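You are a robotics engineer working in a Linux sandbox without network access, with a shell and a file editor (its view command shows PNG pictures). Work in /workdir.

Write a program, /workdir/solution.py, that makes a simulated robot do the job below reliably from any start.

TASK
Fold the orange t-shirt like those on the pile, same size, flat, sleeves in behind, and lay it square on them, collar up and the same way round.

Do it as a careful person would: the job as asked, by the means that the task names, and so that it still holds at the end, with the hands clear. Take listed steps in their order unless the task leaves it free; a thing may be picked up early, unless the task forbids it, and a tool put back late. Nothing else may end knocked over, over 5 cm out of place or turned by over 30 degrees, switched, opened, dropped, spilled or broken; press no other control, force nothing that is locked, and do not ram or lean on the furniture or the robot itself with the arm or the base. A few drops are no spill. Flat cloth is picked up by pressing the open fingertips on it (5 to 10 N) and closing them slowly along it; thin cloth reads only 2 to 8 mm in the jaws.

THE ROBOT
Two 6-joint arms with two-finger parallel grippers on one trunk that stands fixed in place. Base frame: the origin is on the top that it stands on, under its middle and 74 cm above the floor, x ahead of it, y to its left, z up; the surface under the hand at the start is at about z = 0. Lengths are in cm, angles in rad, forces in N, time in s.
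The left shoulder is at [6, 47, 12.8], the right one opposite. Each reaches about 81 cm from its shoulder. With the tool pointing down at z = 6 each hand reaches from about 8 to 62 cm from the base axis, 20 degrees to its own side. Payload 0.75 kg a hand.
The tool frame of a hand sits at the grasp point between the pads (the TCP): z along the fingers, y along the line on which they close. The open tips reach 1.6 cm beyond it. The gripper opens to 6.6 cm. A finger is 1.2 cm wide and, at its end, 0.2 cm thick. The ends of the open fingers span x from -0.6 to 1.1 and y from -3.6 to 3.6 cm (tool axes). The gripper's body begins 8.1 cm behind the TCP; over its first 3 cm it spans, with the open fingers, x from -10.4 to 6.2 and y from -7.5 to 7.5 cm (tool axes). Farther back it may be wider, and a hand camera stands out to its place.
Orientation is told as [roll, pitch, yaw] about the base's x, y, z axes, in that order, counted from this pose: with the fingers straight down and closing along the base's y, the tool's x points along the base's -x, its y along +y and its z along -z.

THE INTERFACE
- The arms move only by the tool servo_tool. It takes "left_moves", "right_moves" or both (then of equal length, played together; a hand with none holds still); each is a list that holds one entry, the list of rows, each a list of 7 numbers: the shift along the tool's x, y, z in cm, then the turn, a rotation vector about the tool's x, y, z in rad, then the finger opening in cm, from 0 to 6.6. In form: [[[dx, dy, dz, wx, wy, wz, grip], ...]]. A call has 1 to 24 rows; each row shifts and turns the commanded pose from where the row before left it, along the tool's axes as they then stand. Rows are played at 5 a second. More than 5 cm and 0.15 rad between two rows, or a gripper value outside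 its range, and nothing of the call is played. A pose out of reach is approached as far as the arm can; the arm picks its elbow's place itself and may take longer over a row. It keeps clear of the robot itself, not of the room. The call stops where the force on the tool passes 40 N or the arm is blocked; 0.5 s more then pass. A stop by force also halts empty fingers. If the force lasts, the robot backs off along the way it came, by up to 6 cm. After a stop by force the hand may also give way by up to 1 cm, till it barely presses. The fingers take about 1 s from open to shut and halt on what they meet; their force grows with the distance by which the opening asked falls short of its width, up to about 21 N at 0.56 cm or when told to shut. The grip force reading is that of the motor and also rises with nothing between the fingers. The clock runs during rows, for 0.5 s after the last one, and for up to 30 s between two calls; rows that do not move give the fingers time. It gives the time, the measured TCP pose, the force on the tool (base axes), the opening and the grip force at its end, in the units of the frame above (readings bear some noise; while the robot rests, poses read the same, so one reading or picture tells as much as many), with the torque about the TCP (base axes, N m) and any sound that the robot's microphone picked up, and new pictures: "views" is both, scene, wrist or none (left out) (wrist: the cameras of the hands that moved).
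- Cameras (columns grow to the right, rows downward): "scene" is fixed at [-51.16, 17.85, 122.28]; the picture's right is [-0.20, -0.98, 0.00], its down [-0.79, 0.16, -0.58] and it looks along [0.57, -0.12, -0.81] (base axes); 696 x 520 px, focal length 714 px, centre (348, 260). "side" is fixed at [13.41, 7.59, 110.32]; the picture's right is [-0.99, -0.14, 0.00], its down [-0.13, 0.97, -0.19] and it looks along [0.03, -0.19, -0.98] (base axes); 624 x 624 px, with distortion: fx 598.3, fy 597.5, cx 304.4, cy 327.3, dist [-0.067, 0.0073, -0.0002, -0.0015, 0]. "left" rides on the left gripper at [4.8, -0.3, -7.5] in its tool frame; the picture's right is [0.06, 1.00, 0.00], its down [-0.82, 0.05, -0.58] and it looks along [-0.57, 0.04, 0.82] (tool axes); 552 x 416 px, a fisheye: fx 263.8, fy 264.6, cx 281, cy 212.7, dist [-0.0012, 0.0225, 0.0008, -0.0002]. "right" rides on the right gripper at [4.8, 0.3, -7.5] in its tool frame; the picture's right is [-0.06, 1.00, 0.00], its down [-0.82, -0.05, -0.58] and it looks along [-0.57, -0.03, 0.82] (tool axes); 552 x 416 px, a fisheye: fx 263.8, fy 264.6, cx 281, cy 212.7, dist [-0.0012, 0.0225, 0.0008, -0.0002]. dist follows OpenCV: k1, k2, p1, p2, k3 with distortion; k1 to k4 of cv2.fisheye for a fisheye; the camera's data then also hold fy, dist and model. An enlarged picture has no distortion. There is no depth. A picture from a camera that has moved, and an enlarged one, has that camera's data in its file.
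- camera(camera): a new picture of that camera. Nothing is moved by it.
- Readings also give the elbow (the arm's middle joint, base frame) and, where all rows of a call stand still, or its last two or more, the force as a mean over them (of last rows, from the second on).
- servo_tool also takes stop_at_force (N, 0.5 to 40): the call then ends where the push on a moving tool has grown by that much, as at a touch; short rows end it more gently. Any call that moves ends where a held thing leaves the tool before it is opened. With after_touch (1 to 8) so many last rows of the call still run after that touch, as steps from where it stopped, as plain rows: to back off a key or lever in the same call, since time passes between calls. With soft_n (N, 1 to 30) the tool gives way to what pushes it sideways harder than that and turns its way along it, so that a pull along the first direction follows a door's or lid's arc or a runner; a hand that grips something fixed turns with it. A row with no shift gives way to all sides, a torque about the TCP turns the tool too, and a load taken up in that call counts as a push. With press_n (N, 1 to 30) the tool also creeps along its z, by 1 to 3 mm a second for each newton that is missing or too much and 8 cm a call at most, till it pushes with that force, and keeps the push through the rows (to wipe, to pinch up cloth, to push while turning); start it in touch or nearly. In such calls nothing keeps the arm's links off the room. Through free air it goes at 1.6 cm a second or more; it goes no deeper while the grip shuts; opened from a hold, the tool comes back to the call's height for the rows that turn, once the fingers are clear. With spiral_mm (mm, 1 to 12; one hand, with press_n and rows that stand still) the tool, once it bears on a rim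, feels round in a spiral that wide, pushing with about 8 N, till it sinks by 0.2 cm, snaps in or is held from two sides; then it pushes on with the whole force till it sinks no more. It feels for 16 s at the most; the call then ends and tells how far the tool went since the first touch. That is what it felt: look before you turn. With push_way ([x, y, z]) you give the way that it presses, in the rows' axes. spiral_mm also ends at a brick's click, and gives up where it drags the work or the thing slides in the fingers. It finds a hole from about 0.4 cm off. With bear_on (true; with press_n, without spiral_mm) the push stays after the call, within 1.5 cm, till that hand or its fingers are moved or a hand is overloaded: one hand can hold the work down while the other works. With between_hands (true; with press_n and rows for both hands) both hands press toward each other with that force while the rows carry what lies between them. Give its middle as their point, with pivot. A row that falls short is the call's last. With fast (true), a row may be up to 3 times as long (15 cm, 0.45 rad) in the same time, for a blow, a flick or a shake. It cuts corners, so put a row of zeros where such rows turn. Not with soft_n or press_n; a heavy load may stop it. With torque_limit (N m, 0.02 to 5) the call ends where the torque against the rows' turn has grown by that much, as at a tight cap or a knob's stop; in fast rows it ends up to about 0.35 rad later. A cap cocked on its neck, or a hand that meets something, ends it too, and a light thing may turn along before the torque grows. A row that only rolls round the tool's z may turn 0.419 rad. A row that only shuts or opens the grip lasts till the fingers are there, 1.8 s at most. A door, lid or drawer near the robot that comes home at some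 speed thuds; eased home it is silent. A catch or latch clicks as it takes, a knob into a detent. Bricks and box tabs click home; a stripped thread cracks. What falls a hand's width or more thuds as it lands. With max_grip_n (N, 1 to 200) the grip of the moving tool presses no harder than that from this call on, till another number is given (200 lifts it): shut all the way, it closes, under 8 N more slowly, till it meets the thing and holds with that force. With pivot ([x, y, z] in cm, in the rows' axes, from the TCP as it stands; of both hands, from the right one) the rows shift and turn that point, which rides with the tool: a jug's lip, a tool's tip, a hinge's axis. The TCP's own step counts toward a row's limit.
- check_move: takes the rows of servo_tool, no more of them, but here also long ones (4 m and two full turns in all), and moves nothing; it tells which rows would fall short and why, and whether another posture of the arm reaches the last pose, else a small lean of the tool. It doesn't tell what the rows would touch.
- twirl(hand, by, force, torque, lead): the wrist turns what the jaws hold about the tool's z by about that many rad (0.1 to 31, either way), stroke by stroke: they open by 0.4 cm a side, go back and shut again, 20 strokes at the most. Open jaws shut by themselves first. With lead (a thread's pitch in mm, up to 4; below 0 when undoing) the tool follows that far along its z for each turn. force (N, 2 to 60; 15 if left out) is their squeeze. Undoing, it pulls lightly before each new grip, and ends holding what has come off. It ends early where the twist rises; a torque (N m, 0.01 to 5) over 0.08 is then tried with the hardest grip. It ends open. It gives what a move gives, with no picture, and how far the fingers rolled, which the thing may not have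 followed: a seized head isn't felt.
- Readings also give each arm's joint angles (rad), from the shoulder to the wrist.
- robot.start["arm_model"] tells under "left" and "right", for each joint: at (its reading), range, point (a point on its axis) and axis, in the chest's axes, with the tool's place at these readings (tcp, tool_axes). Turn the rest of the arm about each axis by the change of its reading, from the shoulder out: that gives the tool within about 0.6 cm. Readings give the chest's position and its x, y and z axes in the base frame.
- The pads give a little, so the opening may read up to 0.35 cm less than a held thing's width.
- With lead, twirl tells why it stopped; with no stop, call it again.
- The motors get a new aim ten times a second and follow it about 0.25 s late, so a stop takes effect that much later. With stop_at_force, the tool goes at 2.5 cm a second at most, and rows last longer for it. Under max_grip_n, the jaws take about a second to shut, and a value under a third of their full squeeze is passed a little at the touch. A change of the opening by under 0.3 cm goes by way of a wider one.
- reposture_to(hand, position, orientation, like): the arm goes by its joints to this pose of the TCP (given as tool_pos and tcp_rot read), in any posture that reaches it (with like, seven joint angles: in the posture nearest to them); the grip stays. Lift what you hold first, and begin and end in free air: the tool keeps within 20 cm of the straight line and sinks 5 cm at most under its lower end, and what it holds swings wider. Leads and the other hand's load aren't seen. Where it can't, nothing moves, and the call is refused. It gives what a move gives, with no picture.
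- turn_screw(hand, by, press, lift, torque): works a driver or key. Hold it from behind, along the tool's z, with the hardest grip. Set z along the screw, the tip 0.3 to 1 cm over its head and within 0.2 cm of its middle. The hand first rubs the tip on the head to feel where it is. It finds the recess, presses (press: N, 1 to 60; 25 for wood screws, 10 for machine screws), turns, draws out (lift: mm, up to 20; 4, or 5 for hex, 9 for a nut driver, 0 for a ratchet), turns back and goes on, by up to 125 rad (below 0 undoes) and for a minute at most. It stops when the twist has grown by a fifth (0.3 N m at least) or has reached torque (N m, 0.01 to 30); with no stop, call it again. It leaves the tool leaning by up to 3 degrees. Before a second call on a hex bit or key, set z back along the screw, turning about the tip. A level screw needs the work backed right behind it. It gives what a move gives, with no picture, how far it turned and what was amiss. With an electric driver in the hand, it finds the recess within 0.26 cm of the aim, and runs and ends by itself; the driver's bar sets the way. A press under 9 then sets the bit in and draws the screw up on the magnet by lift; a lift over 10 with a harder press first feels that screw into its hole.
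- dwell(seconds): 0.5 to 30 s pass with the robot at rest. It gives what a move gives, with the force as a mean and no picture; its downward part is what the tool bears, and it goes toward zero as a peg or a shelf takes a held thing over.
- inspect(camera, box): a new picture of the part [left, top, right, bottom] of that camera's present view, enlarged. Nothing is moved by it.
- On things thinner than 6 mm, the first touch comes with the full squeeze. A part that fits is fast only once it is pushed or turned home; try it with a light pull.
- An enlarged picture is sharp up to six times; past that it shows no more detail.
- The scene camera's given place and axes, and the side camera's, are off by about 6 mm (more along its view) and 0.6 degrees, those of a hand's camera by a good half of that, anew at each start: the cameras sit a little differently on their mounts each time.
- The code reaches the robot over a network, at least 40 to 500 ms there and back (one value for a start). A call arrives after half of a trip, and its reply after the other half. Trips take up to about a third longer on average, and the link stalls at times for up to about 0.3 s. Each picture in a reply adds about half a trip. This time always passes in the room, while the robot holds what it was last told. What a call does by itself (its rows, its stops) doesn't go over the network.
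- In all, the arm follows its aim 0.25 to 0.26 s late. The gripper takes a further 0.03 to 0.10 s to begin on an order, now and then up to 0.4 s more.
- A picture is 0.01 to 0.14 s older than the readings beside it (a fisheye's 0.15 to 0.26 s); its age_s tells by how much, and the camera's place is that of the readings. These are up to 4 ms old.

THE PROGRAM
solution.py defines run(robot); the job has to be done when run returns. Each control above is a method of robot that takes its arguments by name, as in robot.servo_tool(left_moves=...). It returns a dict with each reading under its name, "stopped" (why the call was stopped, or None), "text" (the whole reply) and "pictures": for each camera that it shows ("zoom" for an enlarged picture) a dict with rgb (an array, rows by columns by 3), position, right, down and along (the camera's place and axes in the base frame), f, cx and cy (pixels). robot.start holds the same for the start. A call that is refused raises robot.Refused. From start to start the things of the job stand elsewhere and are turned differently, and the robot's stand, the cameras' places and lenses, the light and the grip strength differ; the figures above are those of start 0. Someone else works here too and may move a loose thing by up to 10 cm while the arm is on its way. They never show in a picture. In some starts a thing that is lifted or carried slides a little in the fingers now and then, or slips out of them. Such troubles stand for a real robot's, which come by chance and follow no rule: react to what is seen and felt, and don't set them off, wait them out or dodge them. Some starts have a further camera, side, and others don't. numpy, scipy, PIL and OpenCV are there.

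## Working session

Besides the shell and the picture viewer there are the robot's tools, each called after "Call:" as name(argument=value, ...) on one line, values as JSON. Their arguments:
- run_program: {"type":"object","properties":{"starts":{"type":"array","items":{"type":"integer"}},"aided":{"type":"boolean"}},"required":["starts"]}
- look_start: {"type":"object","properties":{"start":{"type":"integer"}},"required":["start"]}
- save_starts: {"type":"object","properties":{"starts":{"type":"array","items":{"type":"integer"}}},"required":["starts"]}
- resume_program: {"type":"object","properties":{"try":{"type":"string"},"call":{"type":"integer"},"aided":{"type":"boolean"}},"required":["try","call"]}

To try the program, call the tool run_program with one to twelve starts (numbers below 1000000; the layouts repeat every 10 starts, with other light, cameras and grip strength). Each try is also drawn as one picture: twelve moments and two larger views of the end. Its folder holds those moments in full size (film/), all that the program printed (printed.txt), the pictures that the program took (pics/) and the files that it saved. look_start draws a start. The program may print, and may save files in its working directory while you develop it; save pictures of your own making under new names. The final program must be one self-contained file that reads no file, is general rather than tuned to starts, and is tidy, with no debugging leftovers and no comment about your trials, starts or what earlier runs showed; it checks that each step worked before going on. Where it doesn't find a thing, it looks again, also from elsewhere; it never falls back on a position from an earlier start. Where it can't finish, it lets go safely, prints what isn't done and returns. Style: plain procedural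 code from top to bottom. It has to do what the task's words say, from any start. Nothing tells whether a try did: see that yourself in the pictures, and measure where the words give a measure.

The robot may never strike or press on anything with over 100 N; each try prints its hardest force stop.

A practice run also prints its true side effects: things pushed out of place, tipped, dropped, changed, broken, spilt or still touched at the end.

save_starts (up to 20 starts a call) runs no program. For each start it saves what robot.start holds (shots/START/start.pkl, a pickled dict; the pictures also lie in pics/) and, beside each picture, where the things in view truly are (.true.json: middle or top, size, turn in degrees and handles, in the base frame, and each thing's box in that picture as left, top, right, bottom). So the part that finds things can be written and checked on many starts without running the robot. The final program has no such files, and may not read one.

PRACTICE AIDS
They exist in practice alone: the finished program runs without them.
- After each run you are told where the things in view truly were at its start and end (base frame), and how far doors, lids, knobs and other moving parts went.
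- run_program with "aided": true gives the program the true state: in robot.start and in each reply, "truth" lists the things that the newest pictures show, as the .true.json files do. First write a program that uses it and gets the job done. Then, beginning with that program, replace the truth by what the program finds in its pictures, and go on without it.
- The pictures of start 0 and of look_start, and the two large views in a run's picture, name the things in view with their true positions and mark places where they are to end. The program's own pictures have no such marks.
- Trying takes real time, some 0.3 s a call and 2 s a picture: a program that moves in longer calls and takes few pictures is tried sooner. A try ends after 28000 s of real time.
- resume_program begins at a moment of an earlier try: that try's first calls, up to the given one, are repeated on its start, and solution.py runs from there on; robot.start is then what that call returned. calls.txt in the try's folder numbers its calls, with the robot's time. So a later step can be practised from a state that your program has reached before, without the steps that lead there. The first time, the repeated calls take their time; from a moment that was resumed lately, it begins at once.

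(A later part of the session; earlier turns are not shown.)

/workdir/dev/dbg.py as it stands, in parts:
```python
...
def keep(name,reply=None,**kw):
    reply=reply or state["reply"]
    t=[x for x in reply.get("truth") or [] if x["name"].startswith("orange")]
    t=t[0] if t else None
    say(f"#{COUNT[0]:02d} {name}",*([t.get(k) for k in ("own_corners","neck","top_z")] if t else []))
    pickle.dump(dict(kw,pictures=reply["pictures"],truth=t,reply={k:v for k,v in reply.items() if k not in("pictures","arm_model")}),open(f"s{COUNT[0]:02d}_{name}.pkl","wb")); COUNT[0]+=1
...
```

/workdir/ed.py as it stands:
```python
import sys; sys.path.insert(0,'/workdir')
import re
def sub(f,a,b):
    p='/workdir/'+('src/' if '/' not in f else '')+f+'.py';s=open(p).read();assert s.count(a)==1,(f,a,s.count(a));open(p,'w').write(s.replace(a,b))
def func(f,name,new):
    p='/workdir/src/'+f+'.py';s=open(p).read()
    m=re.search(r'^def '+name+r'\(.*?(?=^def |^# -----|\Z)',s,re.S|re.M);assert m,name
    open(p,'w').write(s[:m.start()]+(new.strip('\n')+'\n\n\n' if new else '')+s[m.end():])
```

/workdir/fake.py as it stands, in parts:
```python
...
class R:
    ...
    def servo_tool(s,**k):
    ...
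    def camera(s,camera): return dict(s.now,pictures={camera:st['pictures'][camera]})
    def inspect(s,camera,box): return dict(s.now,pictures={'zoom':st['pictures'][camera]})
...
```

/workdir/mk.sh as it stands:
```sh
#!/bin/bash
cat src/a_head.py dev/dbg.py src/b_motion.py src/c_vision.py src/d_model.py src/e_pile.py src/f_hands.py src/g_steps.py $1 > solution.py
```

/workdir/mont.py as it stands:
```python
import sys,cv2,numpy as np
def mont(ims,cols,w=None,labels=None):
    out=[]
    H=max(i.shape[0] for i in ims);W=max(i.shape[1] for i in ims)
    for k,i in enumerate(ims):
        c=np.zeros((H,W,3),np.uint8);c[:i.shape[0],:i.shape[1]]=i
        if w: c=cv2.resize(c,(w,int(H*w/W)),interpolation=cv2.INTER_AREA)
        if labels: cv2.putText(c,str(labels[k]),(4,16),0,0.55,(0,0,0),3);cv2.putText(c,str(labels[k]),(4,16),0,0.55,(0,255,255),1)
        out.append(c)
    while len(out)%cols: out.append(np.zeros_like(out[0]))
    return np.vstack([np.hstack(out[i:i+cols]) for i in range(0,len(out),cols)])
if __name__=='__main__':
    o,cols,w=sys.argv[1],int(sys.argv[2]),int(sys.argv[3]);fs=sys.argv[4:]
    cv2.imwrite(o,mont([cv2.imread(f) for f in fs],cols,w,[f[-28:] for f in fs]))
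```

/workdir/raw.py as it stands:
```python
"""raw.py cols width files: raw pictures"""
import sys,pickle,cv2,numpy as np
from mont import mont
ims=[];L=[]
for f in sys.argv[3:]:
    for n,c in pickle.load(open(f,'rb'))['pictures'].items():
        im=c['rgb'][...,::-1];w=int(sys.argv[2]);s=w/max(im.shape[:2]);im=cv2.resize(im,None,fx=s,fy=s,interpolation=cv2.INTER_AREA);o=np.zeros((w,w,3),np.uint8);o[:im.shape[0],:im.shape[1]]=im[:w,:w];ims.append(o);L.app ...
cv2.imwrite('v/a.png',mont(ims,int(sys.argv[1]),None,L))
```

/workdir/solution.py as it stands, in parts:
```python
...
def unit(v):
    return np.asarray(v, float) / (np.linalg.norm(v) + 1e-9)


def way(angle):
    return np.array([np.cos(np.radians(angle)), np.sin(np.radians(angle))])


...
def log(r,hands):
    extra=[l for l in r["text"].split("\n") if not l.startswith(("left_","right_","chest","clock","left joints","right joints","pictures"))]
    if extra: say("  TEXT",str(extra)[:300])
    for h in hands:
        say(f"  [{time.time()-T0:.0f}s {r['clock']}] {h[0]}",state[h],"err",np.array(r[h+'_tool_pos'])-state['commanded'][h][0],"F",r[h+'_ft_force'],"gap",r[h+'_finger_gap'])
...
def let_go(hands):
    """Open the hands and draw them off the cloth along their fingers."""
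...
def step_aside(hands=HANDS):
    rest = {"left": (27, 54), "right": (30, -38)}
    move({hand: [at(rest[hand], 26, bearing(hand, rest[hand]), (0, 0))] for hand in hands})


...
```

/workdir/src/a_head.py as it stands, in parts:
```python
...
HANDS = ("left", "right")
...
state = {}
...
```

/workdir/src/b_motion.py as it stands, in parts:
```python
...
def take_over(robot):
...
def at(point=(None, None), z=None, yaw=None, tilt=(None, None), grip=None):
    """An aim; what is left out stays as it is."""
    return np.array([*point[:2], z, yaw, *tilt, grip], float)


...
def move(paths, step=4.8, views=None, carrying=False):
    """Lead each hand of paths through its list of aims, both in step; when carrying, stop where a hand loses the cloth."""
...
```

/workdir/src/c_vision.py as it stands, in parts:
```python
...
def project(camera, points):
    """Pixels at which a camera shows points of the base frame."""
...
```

View /workdir/v/a.png

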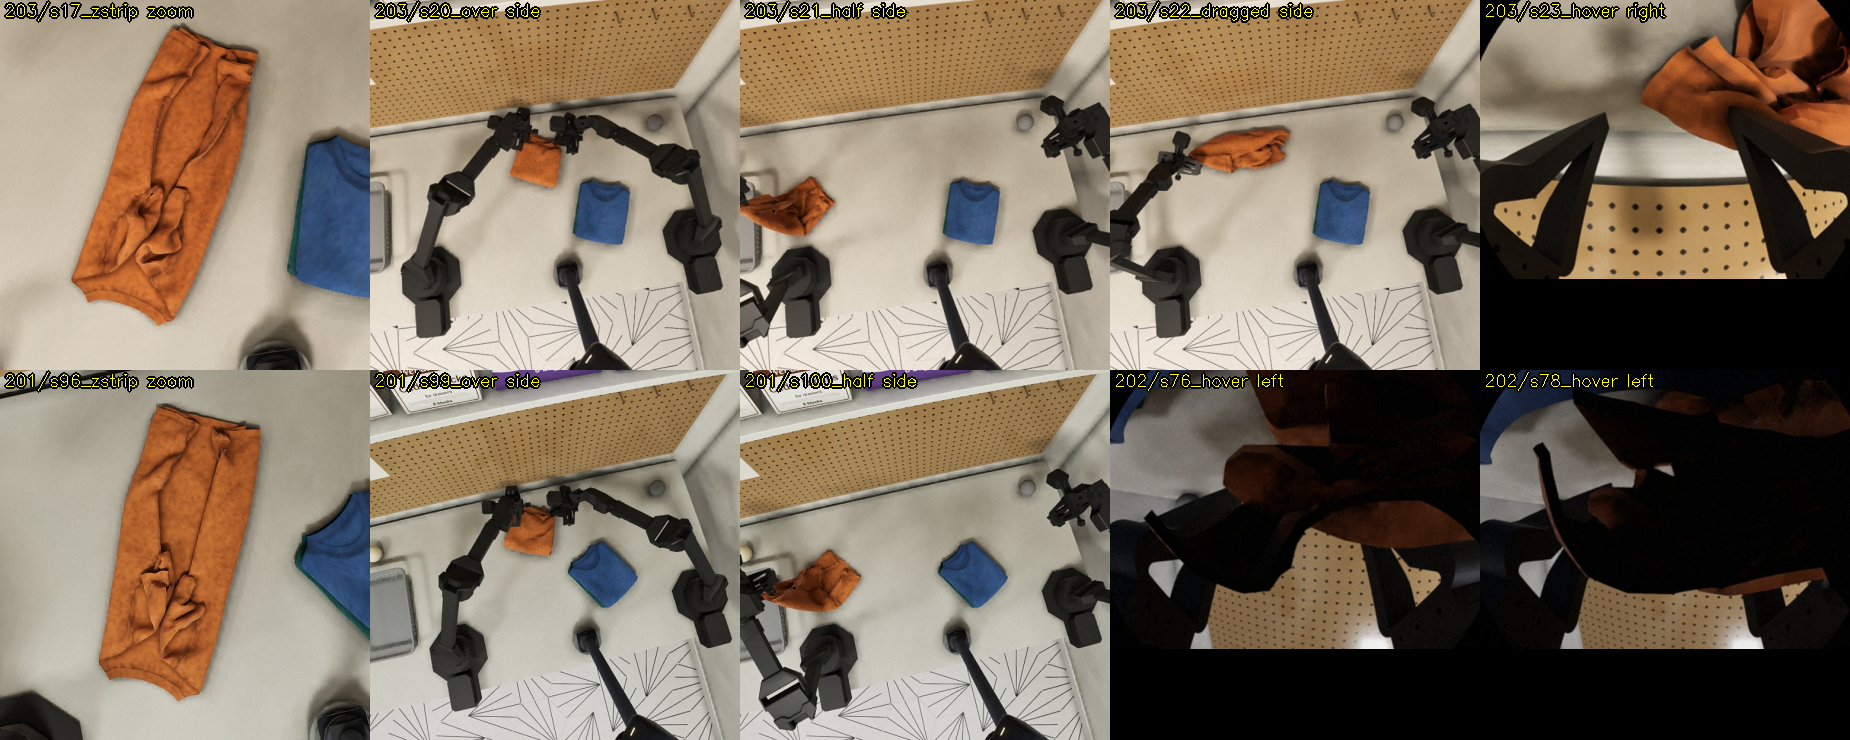

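```bash
cd /workdir; grep -n "" runs/019_start203/calls.txt | sed -n 66,86p | cut -c1-110; grep "^pinched at.*crease" runs/019_start203/log.txt runs/019_start201/log.txt; cat > dev/e10.py <<'EOF'


def shot(name):
    r = state["robot"]
    keep(name, r.camera(camera="left"))
    cam = r.camera(camera="scene")["pictures"]["scene"] if "cam" not in state else state["cam"]
    state["cam"] = cam
    u, v = project(cam, [52, 5, 4])
    keep(name + "z", r.inspect(camera="scene", box=[int(u - 55), max(int(v - 55), 0), int(u + 55), int(v + 55)]))


def run(robot):
    take_over(robot)
    for h in HANDS: state[h][6] = 0
    shot("shut")
    move({h: [at(grip=3.5)] for h in HANDS}); shot("open")
    for z in (4, 7, 12):
        move({h: [at(z=z)] for h in HANDS}); shot("z%d" % z)
    move({h: [at(grip=6.6), at(), at()] for h in HANDS}); shot("wide")
    move({h: [at(grip=1.0), at(), at()] for h in HANDS}); shot("narrow")
EOF
./mk.sh dev/e10.py
```

```text
66:66 177.7 s servo_tool
67:67 178.0 s camera
68:68 180.0 s servo_tool
69:69 180.3 s camera
70:70 182.8 s servo_tool
71:71 186.3 s servo_tool
72:72 186.6 s camera
73:73 188.6 s servo_tool
74:74 189.7 s servo_tool
75:75 190.7 s servo_tool
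76:76 191.0 s camera
77:77 191.3 s camera
78:78 197.1 s servo_tool
79:79 202.6 s servo_tool
80:80 204.2 s servo_tool
81:81 204.5 s camera
82:82 208.2 s servo_tool
83:83 210.3 s servo_tool
84:84 213.0 s servo_tool
85:85 213.3 s camera
86:86 217.1 s servo_tool
runs/019_start203/log.txt:pinched at [16.8, -7.0] [17.4, 4.4] crease -2.6
runs/019_start203/log.txt:pinched at [16.2, -6.3] [18.7, 6.5] crease -2.0
runs/019_start201/log.txt:pinched at [19.5, -4.7] [17.9, 6.6] crease -2.0
runs/019_start201/log.txt:pinched at [18.4, -6.5] [18.6, 5.6] crease -1.7
```

Call:
resume_program(try="019_start203", call=69)

```text
start 203: the program ran to its end; ended at 195 s after 21 calls; force stops 0; side effects: kid tee is still touched; picture: runs/020_start203/film.png
truly, at the start (base frame, cm): orange t-shirt middle [11.1, 21.4, 2.6], its own corners (two of the hem, then the upper outer ends) [[12.9, 20.7, 0.1], [9.5, 26.5, 0.1], [7.3, 30.1, 0.5], [17.8, 14.1, 0.1]], the middle of its top edge [11.1, 32.9, 0.1], 24% lying open; wool dryer ball middle [51.4, -43.0, 3.3], turned -94.0 degrees; folded blue t-shirt middle [20.0, -15.9, 3.1], turned -109.0 degrees; folded teal t-shirt middle [20.9, -15.7, 1.0], turned -111.0 degrees
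truly, at the end (base frame, cm): orange t-shirt middle [43.2, 4.8, 2.3], its own corners (two of the hem, then the upper outer ends) [[49.1, 3.3, 0.9], [43.7, -3.5, 0.8], [43.2, 1.8, 0.6], [48.6, 11.7, 0.1]], the middle of its top edge [50.4, 2.2, 7.2], 23% lying open; folded teal t-shirt middle [20.9, -15.7, 1.0], turned -111.0 degrees; folded blue t-shirt middle [20.0, -15.9, 3.1], turned -109.0 degrees; wool dryer ball middle [51.4, -43.0, 3.3], turned -94.0 degrees
```

```bash
cd /workdir; python3 raw.py 6 310 $(ls runs/020_start203/s*.pkl | grep -v "z.pkl" | head -6) $(ls runs/020_start203/s*z.pkl | head -6)
```

```text
(no output)
```

View /workdir/v/a.png

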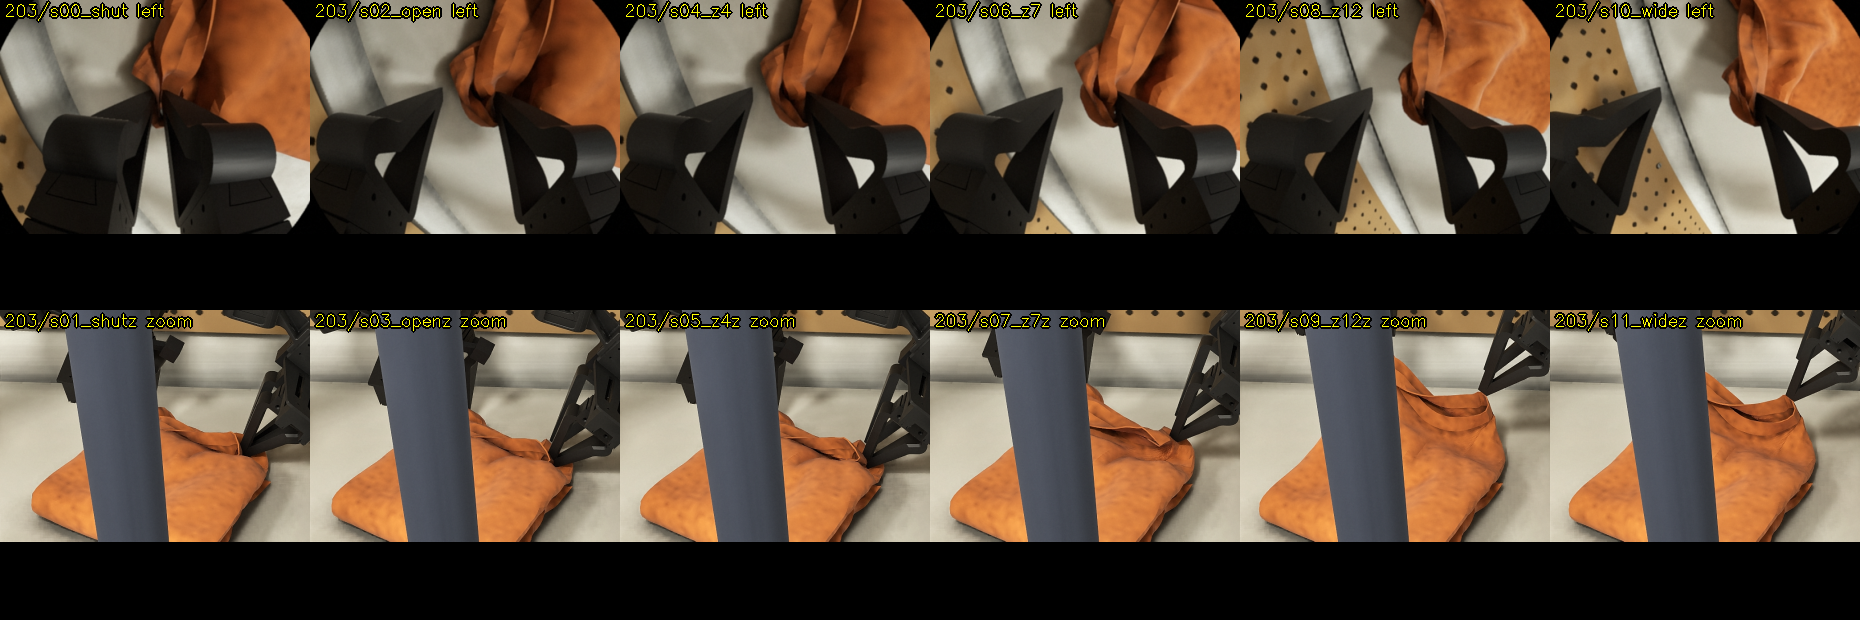

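```bash
cd /workdir; cat > dev/e10.py <<'EOF'


def shot(name):
    r = state["robot"]
    for h in HANDS: keep(name + h[0], r.camera(camera=h))


def run(robot):
    take_over(robot)
    for h in HANDS: state[h][6] = 0
    out = way(-25)
    V = VARIANT
    if V == 1:
        move({h: [at(grip=3.5), at(state[h][:2] - 2.5 * out, 1.5), at(z=4), at(z=12)] for h in HANDS})
    if V == 3:
        move({h: [at(grip=3.5)] for h in HANDS})
        state["reply"] = robot.servo_tool(fast=True, **{h + "_moves": [[[0, 0, -14, 0, 0, 0, 3.5], [0, 0, 0, 0, 0, 0, 3.5]]] for h in HANDS})
    if V == 4:
        move({h: [at(grip=3.5), at(yaw=state[h][3] + 25), at(yaw=state[h][3] - 25), at(z=4, yaw=state[h][3]), at(z=12)] for h in HANDS})
    if V == 5:
        move({h: [at(z=0.3), at(grip=3.5), at(state[h][:2] + 2 * out), at(z=4), at(z=12)] for h in HANDS})
    if V == 6:
        move({h: [at(grip=1.2), at(z=4), at(z=12)] for h in HANDS})
    shot("up")
EOF
./mk.sh dev/e10.py; echo "VARIANT=3" >> solution.py
```

```text
(no output)
```

Call:
resume_program(try="019_start203", call=69)

```text
start 203: the program ran to its end; ended at 184 s after 4 calls; force stops 0; side effects: kid tee is still touched; picture: runs/021_start203/film.png
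truly, at the start (base frame, cm): orange t-shirt middle [11.1, 21.4, 2.6], its own corners (two of the hem, then the upper outer ends) [[12.9, 20.7, 0.1], [9.5, 26.5, 0.1], [7.3, 30.1, 0.5], [17.8, 14.1, 0.1]], the middle of its top edge [11.1, 32.9, 0.1], 24% lying open; wool dryer ball middle [51.4, -43.0, 3.3], turned -94.0 degrees; folded blue t-shirt middle [20.0, -15.9, 3.1], turned -109.0 degrees; folded teal t-shirt middle [20.9, -15.7, 1.0], turned -111.0 degrees
truly, at the end (base frame, cm): orange t-shirt middle [42.8, 5.2, 2.9], its own corners (two of the hem, then the upper outer ends) [[49.0, 3.3, 0.8], [43.6, -3.5, 0.9], [43.1, 1.8, 0.5], [49.7, 10.6, 0.5]], the middle of its top edge [47.8, 3.9, 10.1], 22% lying open; folded teal t-shirt middle [20.9, -15.7, 1.0], turned -111.0 degrees; folded blue t-shirt middle [20.0, -15.9, 3.1], turned -109.0 degrees; wool dryer ball middle [51.4, -43.0, 3.3], turned -94.0 degrees
```

```bash
cd /workdir; ./mk.sh dev/e10.py; echo "VARIANT=5" >> solution.py
```

```text
(no output)
```

Call:
resume_program(try="019_start203", call=69)

```text
start 203: the program ran to its end; ended at 184 s after 3 calls; force stops 0; side effects: kid tee is still touched; picture: runs/022_start203/film.png
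truly, at the start (base frame, cm): orange t-shirt middle [11.1, 21.4, 2.6], its own corners (two of the hem, then the upper outer ends) [[12.9, 20.7, 0.1], [9.5, 26.5, 0.1], [7.3, 30.1, 0.5], [17.8, 14.1, 0.1]], the middle of its top edge [11.1, 32.9, 0.1], 24% lying open; wool dryer ball middle [51.4, -43.0, 3.3], turned -94.0 degrees; folded blue t-shirt middle [20.0, -15.9, 3.1], turned -109.0 degrees; folded teal t-shirt middle [20.9, -15.7, 1.0], turned -111.0 degrees
truly, at the end (base frame, cm): orange t-shirt middle [44.1, 4.1, 2.5], its own corners (two of the hem, then the upper outer ends) [[49.8, 2.8, 0.9], [44.6, -4.2, 0.9], [43.9, 1.2, 0.5], [50.4, 10.7, 0.1]], the middle of its top edge [51.2, 2.0, 7.7], 23% lying open; folded teal t-shirt middle [20.9, -15.7, 1.0], turned -111.0 degrees; folded blue t-shirt middle [20.0, -15.9, 3.1], turned -109.0 degrees; wool dryer ball middle [51.4, -43.0, 3.3], turned -94.0 degrees
```

```bash
cd /workdir; ./mk.sh dev/e10.py; echo "VARIANT=6" >> solution.py
```

```text
(no output)
```

Call:
resume_program(try="019_start203", call=69)

```text
start 203: the program ran to its end; ended at 183 s after 3 calls; force stops 0; side effects: kid tee is still touched; picture: runs/023_start203/film.png
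truly, at the start (base frame, cm): orange t-shirt middle [11.1, 21.4, 2.6], its own corners (two of the hem, then the upper outer ends) [[12.9, 20.7, 0.1], [9.5, 26.5, 0.1], [7.3, 30.1, 0.5], [17.8, 14.1, 0.1]], the middle of its top edge [11.1, 32.9, 0.1], 24% lying open; wool dryer ball middle [51.4, -43.0, 3.3], turned -94.0 degrees; folded blue t-shirt middle [20.0, -15.9, 3.1], turned -109.0 degrees; folded teal t-shirt middle [20.9, -15.7, 1.0], turned -111.0 degrees
truly, at the end (base frame, cm): orange t-shirt middle [44.2, 4.1, 2.7], its own corners (two of the hem, then the upper outer ends) [[50.1, 2.9, 0.9], [44.9, -4.2, 1.0], [44.1, 1.1, 0.6], [51.7, 9.2, 0.6]], the middle of its top edge [49.7, 2.4, 8.7], 22% lying open; folded teal t-shirt middle [20.9, -15.7, 1.0], turned -111.0 degrees; folded blue t-shirt middle [20.0, -15.9, 3.1], turned -109.0 degrees; wool dryer ball middle [51.4, -43.0, 3.3], turned -94.0 degrees
```

```bash
cd /workdir; python3 raw.py 4 470 runs/020_start203/s0[08]*.pkl runs/02[123]_start203/s*.pkl
```

```text
(no output)
```

View /workdir/v/a.png

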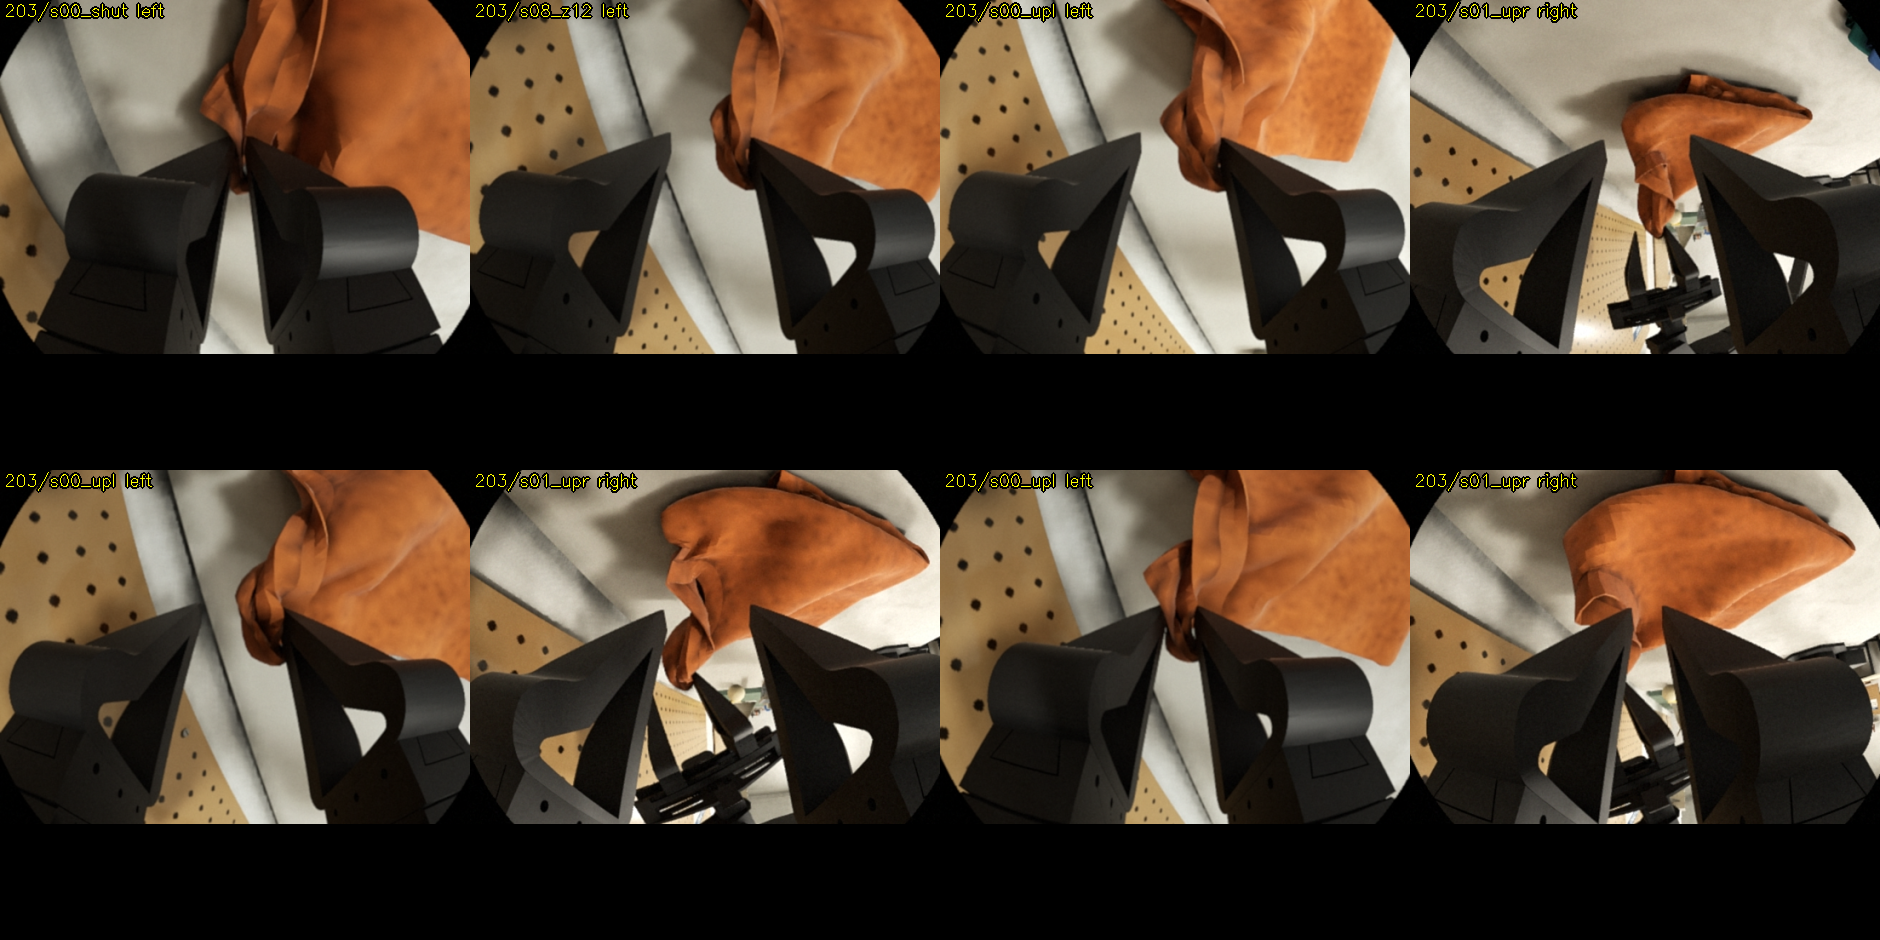

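```bash
cd /workdir; cat > /tmp/e.py <<'EOF'
from ed import *
sub('dev/e10','''    shot("up")''','''    if V == 10:
        side = unit(state["left"][:2] - state["right"][:2]); p = state["left"][:2].copy()
        move({"left": [at(grip=3.5), at(p + 1.5 * side, 3.5), at(p + 3 * side, 4.5), at(p + 4.5 * side, 5.5)]}, step=3)
        shot("mid")
        move({"left": [at(z=12)]})
        let_go(["right"])
    shot("up")''')
EOF
python3 /tmp/e.py; ./mk.sh dev/e10.py; echo "VARIANT=10" >> solution.py
```

```text
(no output)
```

Call:
resume_program(try="019_start203", call=69)

```text
start 203: the program ran to its end; ended at 187 s after 7 calls; force stops 0; side effects: kid tee is still touched; picture: runs/024_start203/film.png
truly, at the start (base frame, cm): orange t-shirt middle [11.1, 21.4, 2.6], its own corners (two of the hem, then the upper outer ends) [[12.9, 20.7, 0.1], [9.5, 26.5, 0.1], [7.3, 30.1, 0.5], [17.8, 14.1, 0.1]], the middle of its top edge [11.1, 32.9, 0.1], 24% lying open; wool dryer ball middle [51.4, -43.0, 3.3], turned -94.0 degrees; folded blue t-shirt middle [20.0, -15.9, 3.1], turned -109.0 degrees; folded teal t-shirt middle [20.9, -15.7, 1.0], turned -111.0 degrees
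truly, at the end (base frame, cm): orange t-shirt middle [43.7, 5.8, 2.2], its own corners (two of the hem, then the upper outer ends) [[49.8, 4.5, 0.9], [45.3, -2.4, 0.9], [44.0, 2.4, 0.6], [47.9, 13.0, 0.1]], the middle of its top edge [51.2, 6.1, 6.1], 23% lying open; folded teal t-shirt middle [20.9, -15.7, 1.0], turned -111.0 degrees; folded blue t-shirt middle [20.0, -15.9, 3.1], turned -109.0 degrees; wool dryer ball middle [51.4, -43.0, 3.3], turned -94.0 degrees
```

```bash
cd /workdir; cat runs/024_start203/log.txt; python3 raw.py 4 400 runs/024_start203/s*.pkl
```

```text
  [23s 181.9] l [55.7, 11.1, 5.5, 65.7, 10.3, -8.4, 3.5] err [-0.1, -0.6, -2.5] F [11.9, -9.5, -0.7] gap 3.5
#00 midl
#01 midr
  [47s 183.9] l [55.7, 11.1, 12.0, 65.7, 10.3, -8.4, 3.5] err [-0.6, -0.6, -3.4] F [-1.5, -2.9, -5.9] gap 3.5
  [65s 186.2] r [47.8, -4.9, 12.0, 84.3, 6.3, 36.3, 3.5] err [0.2, -0.3, -2.9] F [0.3, -0.4, -3.9] gap 3.5
#02 upl
#03 upr
```

View /workdir/v/a.png

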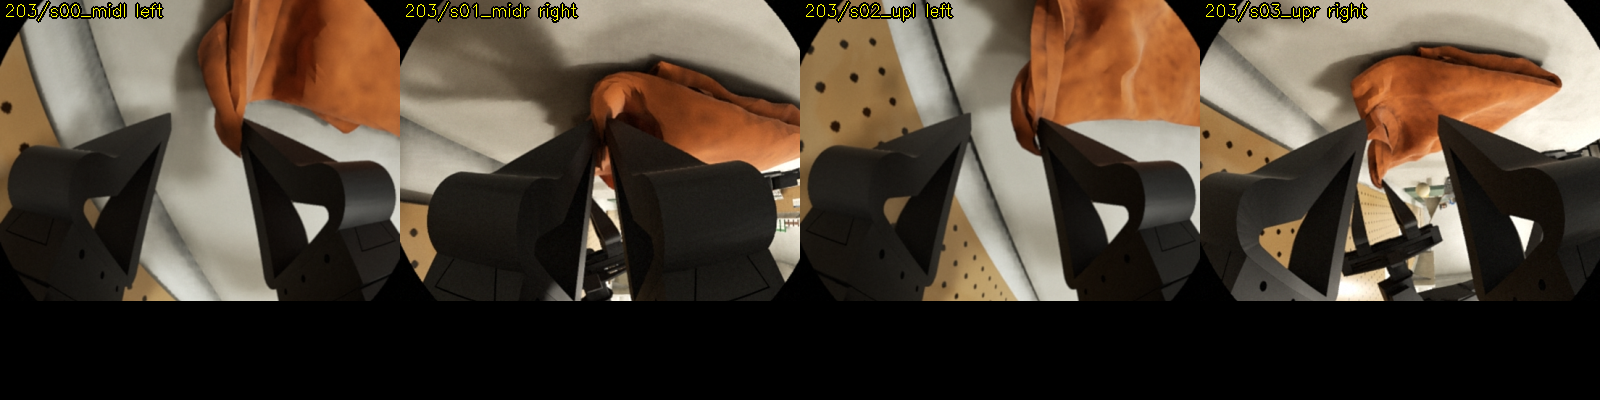

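```bash
cd /workdir; cat > /tmp/e.py <<'EOF'
from ed import *
sub('dev/e10','''    shot("up")''','''    side = unit(state["left"][:2] - state["right"][:2]); p = state["left"][:2].copy()
    if V == 11:
        let_go(["right"]); step_aside(["right"])
        move({"left": [at(grip=3.5, tilt=(0, 0)), at(p - 1.5 * side - out, 3), at(p - 3 * side - 2.5 * out, 4), at(p - 3 * side - 4 * out, 7), at(z=12)]}, step=3)
        keep("a", robot.camera(camera="left"))
        move({"left": [at(tilt=-30 * side), at()]})
        keep("b", robot.camera(camera="left"))
        move({"left": [at(tilt=30 * side), at()]})
        keep("c", robot.camera(camera="left"))
        move({"left": [at(p - 12 * out, tilt=-20 * out), at()]})
        keep("d", robot.camera(camera="left"))
        keep("e", robot.inspect(camera="left", box=[270, 110, 390, 230]))
        move({"left": [at(grip=0), at(grip=0), at(grip=3.5), at()]})
        keep("f", robot.camera(camera="left"))
        return
    shot("up")''')
EOF
python3 /tmp/e.py; ./mk.sh dev/e10.py; echo "VARIANT=11" >> solution.py
```

```text
(no output)
```

Call:
resume_program(try="019_start203", call=69)

```text
start 203: the program ran to its end; ended at 200 s after 13 calls; force stops 0; side effects: kid tee is still touched; picture: runs/025_start203/film.png
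truly, at the start (base frame, cm): orange t-shirt middle [11.1, 21.4, 2.6], its own corners (two of the hem, then the upper outer ends) [[12.9, 20.7, 0.1], [9.5, 26.5, 0.1], [7.3, 30.1, 0.5], [17.8, 14.1, 0.1]], the middle of its top edge [11.1, 32.9, 0.1], 24% lying open; wool dryer ball middle [51.4, -43.0, 3.3], turned -94.0 degrees; folded blue t-shirt middle [20.0, -15.9, 3.1], turned -109.0 degrees; folded teal t-shirt middle [20.9, -15.7, 1.0], turned -111.0 degrees
truly, at the end (base frame, cm): orange t-shirt middle [39.7, 5.1, 2.4], its own corners (two of the hem, then the upper outer ends) [[46.7, 2.5, 0.9], [41.4, -4.3, 0.9], [40.9, 0.9, 0.6], [46.0, 11.2, 0.1]], the middle of its top edge [43.0, 6.9, 8.9], 21% lying open; wool dryer ball middle [51.4, -43.0, 3.3], turned -94.0 degrees; folded blue t-shirt middle [20.0, -15.9, 3.1], turned -109.0 degrees; folded teal t-shirt middle [20.9, -15.7, 1.0], turned -111.0 degrees
```

```bash
cd /workdir; cat runs/025_start203/log.txt; python3 raw.py 3 500 runs/025_start203/s*.pkl
```

```text
  [31s 182.8] r [47.8, -4.9, 12.0, 84.3, 6.3, 36.3, 3.5] err [0.0, -0.1, -2.8] F [-0.9, -0.4, -4.3] gap 3.5
  [58s 185.3] r [30.0, -38.0, 26.0, 20.6, 0.0, 0.0, 3.5] err [0.2, 0.2, -1.3] F [5.4, 2.5, 4.1] gap 3.5
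  [81s 187.5] l [48.4, 6.3, 12.0, 65.7, 0.0, 0.0, 3.5] err [0.6, 0.3, -2.6] F [10.8, -10.1, 0.5] gap 3.5
#00 a
  [100s 189.7] l [48.4, 6.3, 12.0, 65.7, -14.8, -26.1, 3.5] err [0.3, 0.3, -1.4] F [-12.5, 8.2, -1.6] gap 3.5
#01 b
  [126s 192.7] l [48.4, 6.3, 12.0, 65.7, 14.8, 26.1, 3.5] err [0.4, 0.2, -1.3] F [-7.2, 10.3, -1.5] gap 3.5
#02 c
  [144s 195.2] l [42.6, 12.3, 12.0, 65.7, -18.1, 8.5, 3.5] err [0.4, 0.2, -1.8] F [-6.9, 5.2, -2.9] gap 3.5
#03 d
#04 e
  [179s 199.1] l [42.6, 12.3, 12.0, 65.7, -18.1, 8.5, 3.5] err [0.4, 0.1, -1.8] F [5.2, -4.8, 0.7] gap 3.5
#05 f
```

View /workdir/v/a.png

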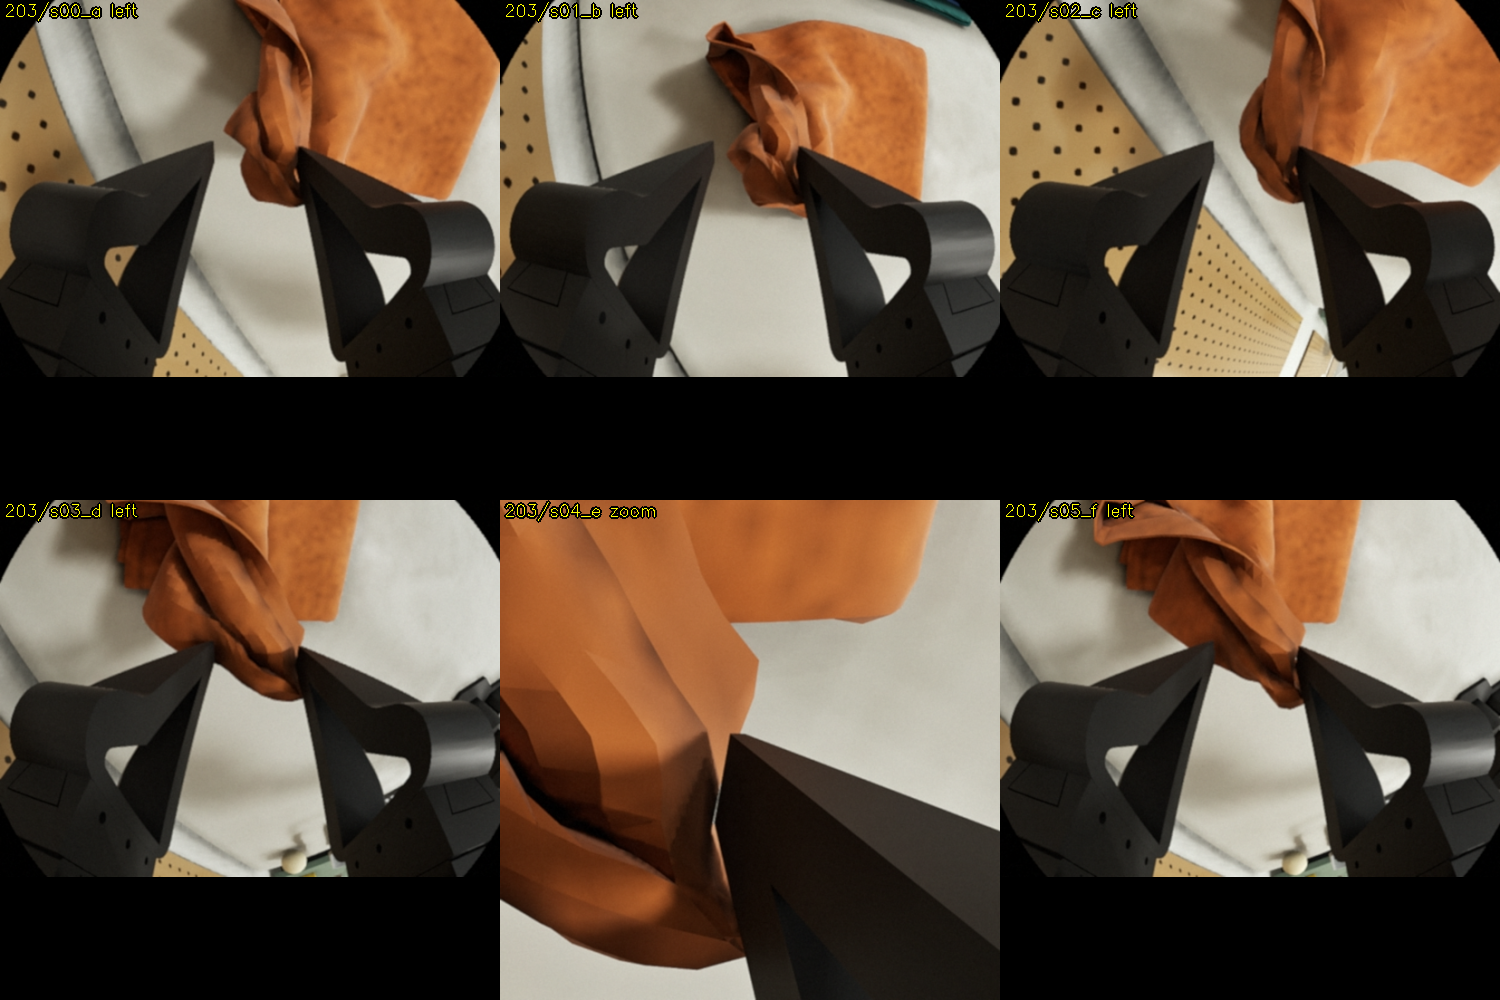

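```bash
cd /workdir; cat > /tmp/e.py <<'EOF'
from ed import *
sub('dev/e10','''    if V == 11:''','''    if V == 12:
        for d in (5, 7, 9, 11):
            move({"left": [at(grip=3.5), at(p + d * side, 2 + 0.6 * d)]}, step=3)
            keep("d%d" % d, robot.camera(camera="left")); log(state["reply"], ["right"])
        let_go(HANDS)
        keep("e", robot.camera(camera="left")); keep("e", robot.camera(camera="right"))
        return
    if V == 11:''')
EOF
python3 /tmp/e.py; ./mk.sh dev/e10.py; echo "VARIANT=12" >> solution.py
```

```text
(no output)
```

Call:
resume_program(try="019_start203", call=69)

```text
start 203: the program ran to its end; ended at 190 s after 11 calls; force stops 0; side effects: kid tee is still touched; picture: runs/026_start203/film.png
truly, at the start (base frame, cm): orange t-shirt middle [11.1, 21.4, 2.6], its own corners (two of the hem, then the upper outer ends) [[12.9, 20.7, 0.1], [9.5, 26.5, 0.1], [7.3, 30.1, 0.5], [17.8, 14.1, 0.1]], the middle of its top edge [11.1, 32.9, 0.1], 24% lying open; wool dryer ball middle [51.4, -43.0, 3.3], turned -94.0 degrees; folded blue t-shirt middle [20.0, -15.9, 3.1], turned -109.0 degrees; folded teal t-shirt middle [20.9, -15.7, 1.0], turned -111.0 degrees
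truly, at the end (base frame, cm): orange t-shirt middle [46.6, 9.2, 2.8], its own corners (two of the hem, then the upper outer ends) [[52.3, 6.4, 1.0], [48.2, -1.1, 1.4], [46.9, 4.0, 0.6], [50.4, 16.4, 0.1]], the middle of its top edge [52.5, 13.5, 8.1], 24% lying open; folded teal t-shirt middle [20.9, -15.7, 1.0], turned -111.0 degrees; folded blue t-shirt middle [20.0, -15.9, 3.1], turned -109.0 degrees; wool dryer ball middle [51.4, -43.0, 3.3], turned -94.0 degrees
```

```bash
cd /workdir; cat runs/026_start203/log.txt; python3 raw.py 6 300 runs/026_start203/s*.pkl
```

```text
  [19s 181.8] l [55.9, 11.5, 5.0, 65.7, 10.3, -8.4, 3.5] err [-0.2, -0.6, -2.6] F [10.0, -10.8, -0.7] gap 3.5
#00 d5
  [23s 181.8] r [48.4, -1.7, 1.4, 84.3, 6.3, 36.3, 0.0] err [0.0, 0.1, -0.8] F [-7.7, -5.0, 3.0] gap 0.3
  [42s 183.4] l [56.9, 13.3, 6.2, 65.7, 10.3, -8.4, 3.5] err [-0.8, -1.5, -2.6] F [9.9, -10.5, -1.0] gap 3.5
#01 d7
  [47s 183.4] r [48.4, -1.7, 1.4, 84.3, 6.3, 36.3, 0.0] err [0.1, 0.1, -0.8] F [-5.9, -3.7, 2.8] gap 0.3
  [63s 184.9] l [57.9, 15.0, 7.4, 65.7, 10.3, -8.4, 3.5] err [-1.3, -2.6, -2.6] F [8.6, -12.2, -1.6] gap 3.6
#02 d9
  [65s 184.9] r [48.4, -1.7, 1.4, 84.3, 6.3, 36.3, 0.0] err [0.1, 0.4, -0.6] F [-3.0, -0.5, 3.1] gap 0.3
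  [73s 186.4] l [58.9, 16.8, 8.6, 65.7, 10.3, -8.4, 3.5] err [-1.9, -3.6, -2.7] F [5.8, -14.0, -3.5] gap 3.6
#03 d11
  [75s 186.4] r [48.4, -1.7, 1.4, 84.3, 6.3, 36.3, 0.0] err [-0.1, 0.8, -0.4] F [-1.7, 2.0, 2.5] gap 0.3
  [91s 189.4] l [56.1, 18.6, 13.0, 65.7, 10.3, -8.4, 3.5] err [0.3, 0.1, -1.4] F [-11.9, 5.9, -3.0] gap 3.5
  [91s 189.4] r [47.8, -4.9, 12.0, 84.3, 6.3, 36.3, 3.5] err [-0.2, -0.4, -2.7] F [-0.8, -0.9, -4.7] gap 3.5
#04 e
#05 e
```

View /workdir/v/a.png

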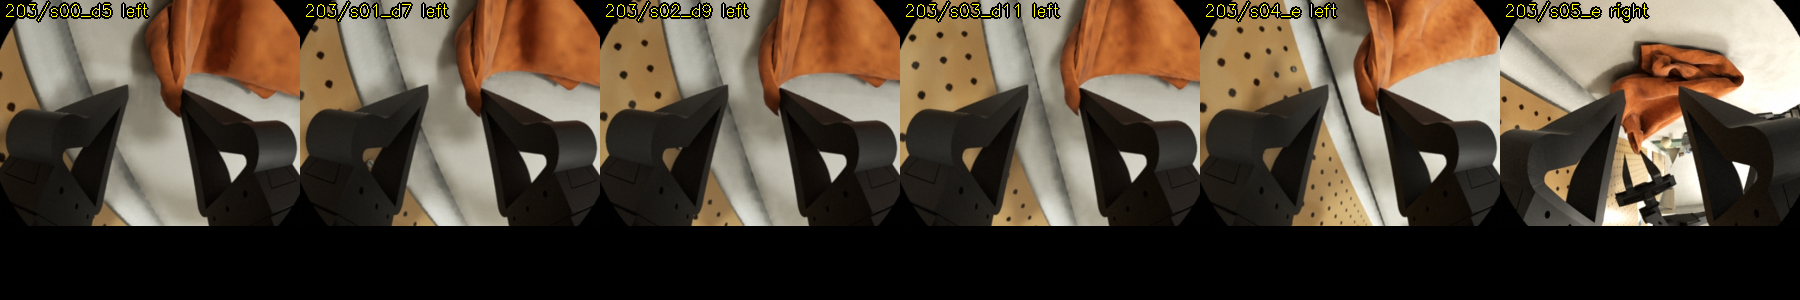

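```bash
cd /workdir; cat > /tmp/t.py <<'EOF'
import re,glob
for f in sorted(glob.glob('runs/01[5-9]_start*/log.txt')):
    L=open(f).read().split('\n')
    for i,l in enumerate(L):
        if l.startswith('pinched at') and 'crease' in l:
            rest='\n'.join(L[i+1:i+40]);nx=re.search(r'^(half|SETBACK|pinched).*',rest,re.M)
            if not nx or nx[1]=='pinched': continue
            a=L[i-2];m=re.search(r'l (\[.*?\]) err (\[.*?\]) F (\[.*?\]) gap (.*)',a);pre=[x for x in L[i-8:i-2] if '] l [' in x][-1]
            if m: A=eval(m[1]);print(f[6:8],f[14:-8],'r',round(((A[0]-6)**2+(A[1]-47)**2)**.5),'yaw',round(A[3]),'op',re.search(r'(\S+)\] err',pre)[1],'Fz',eval(m[3])[2],'gap',m[4],'|',re.sub(r'\[.*\]','',nx[0])[:34])
EOF
python3 /tmp/t.py | paste - - | column -t -s $'\t'
```

```text
bash: column: command not found
```

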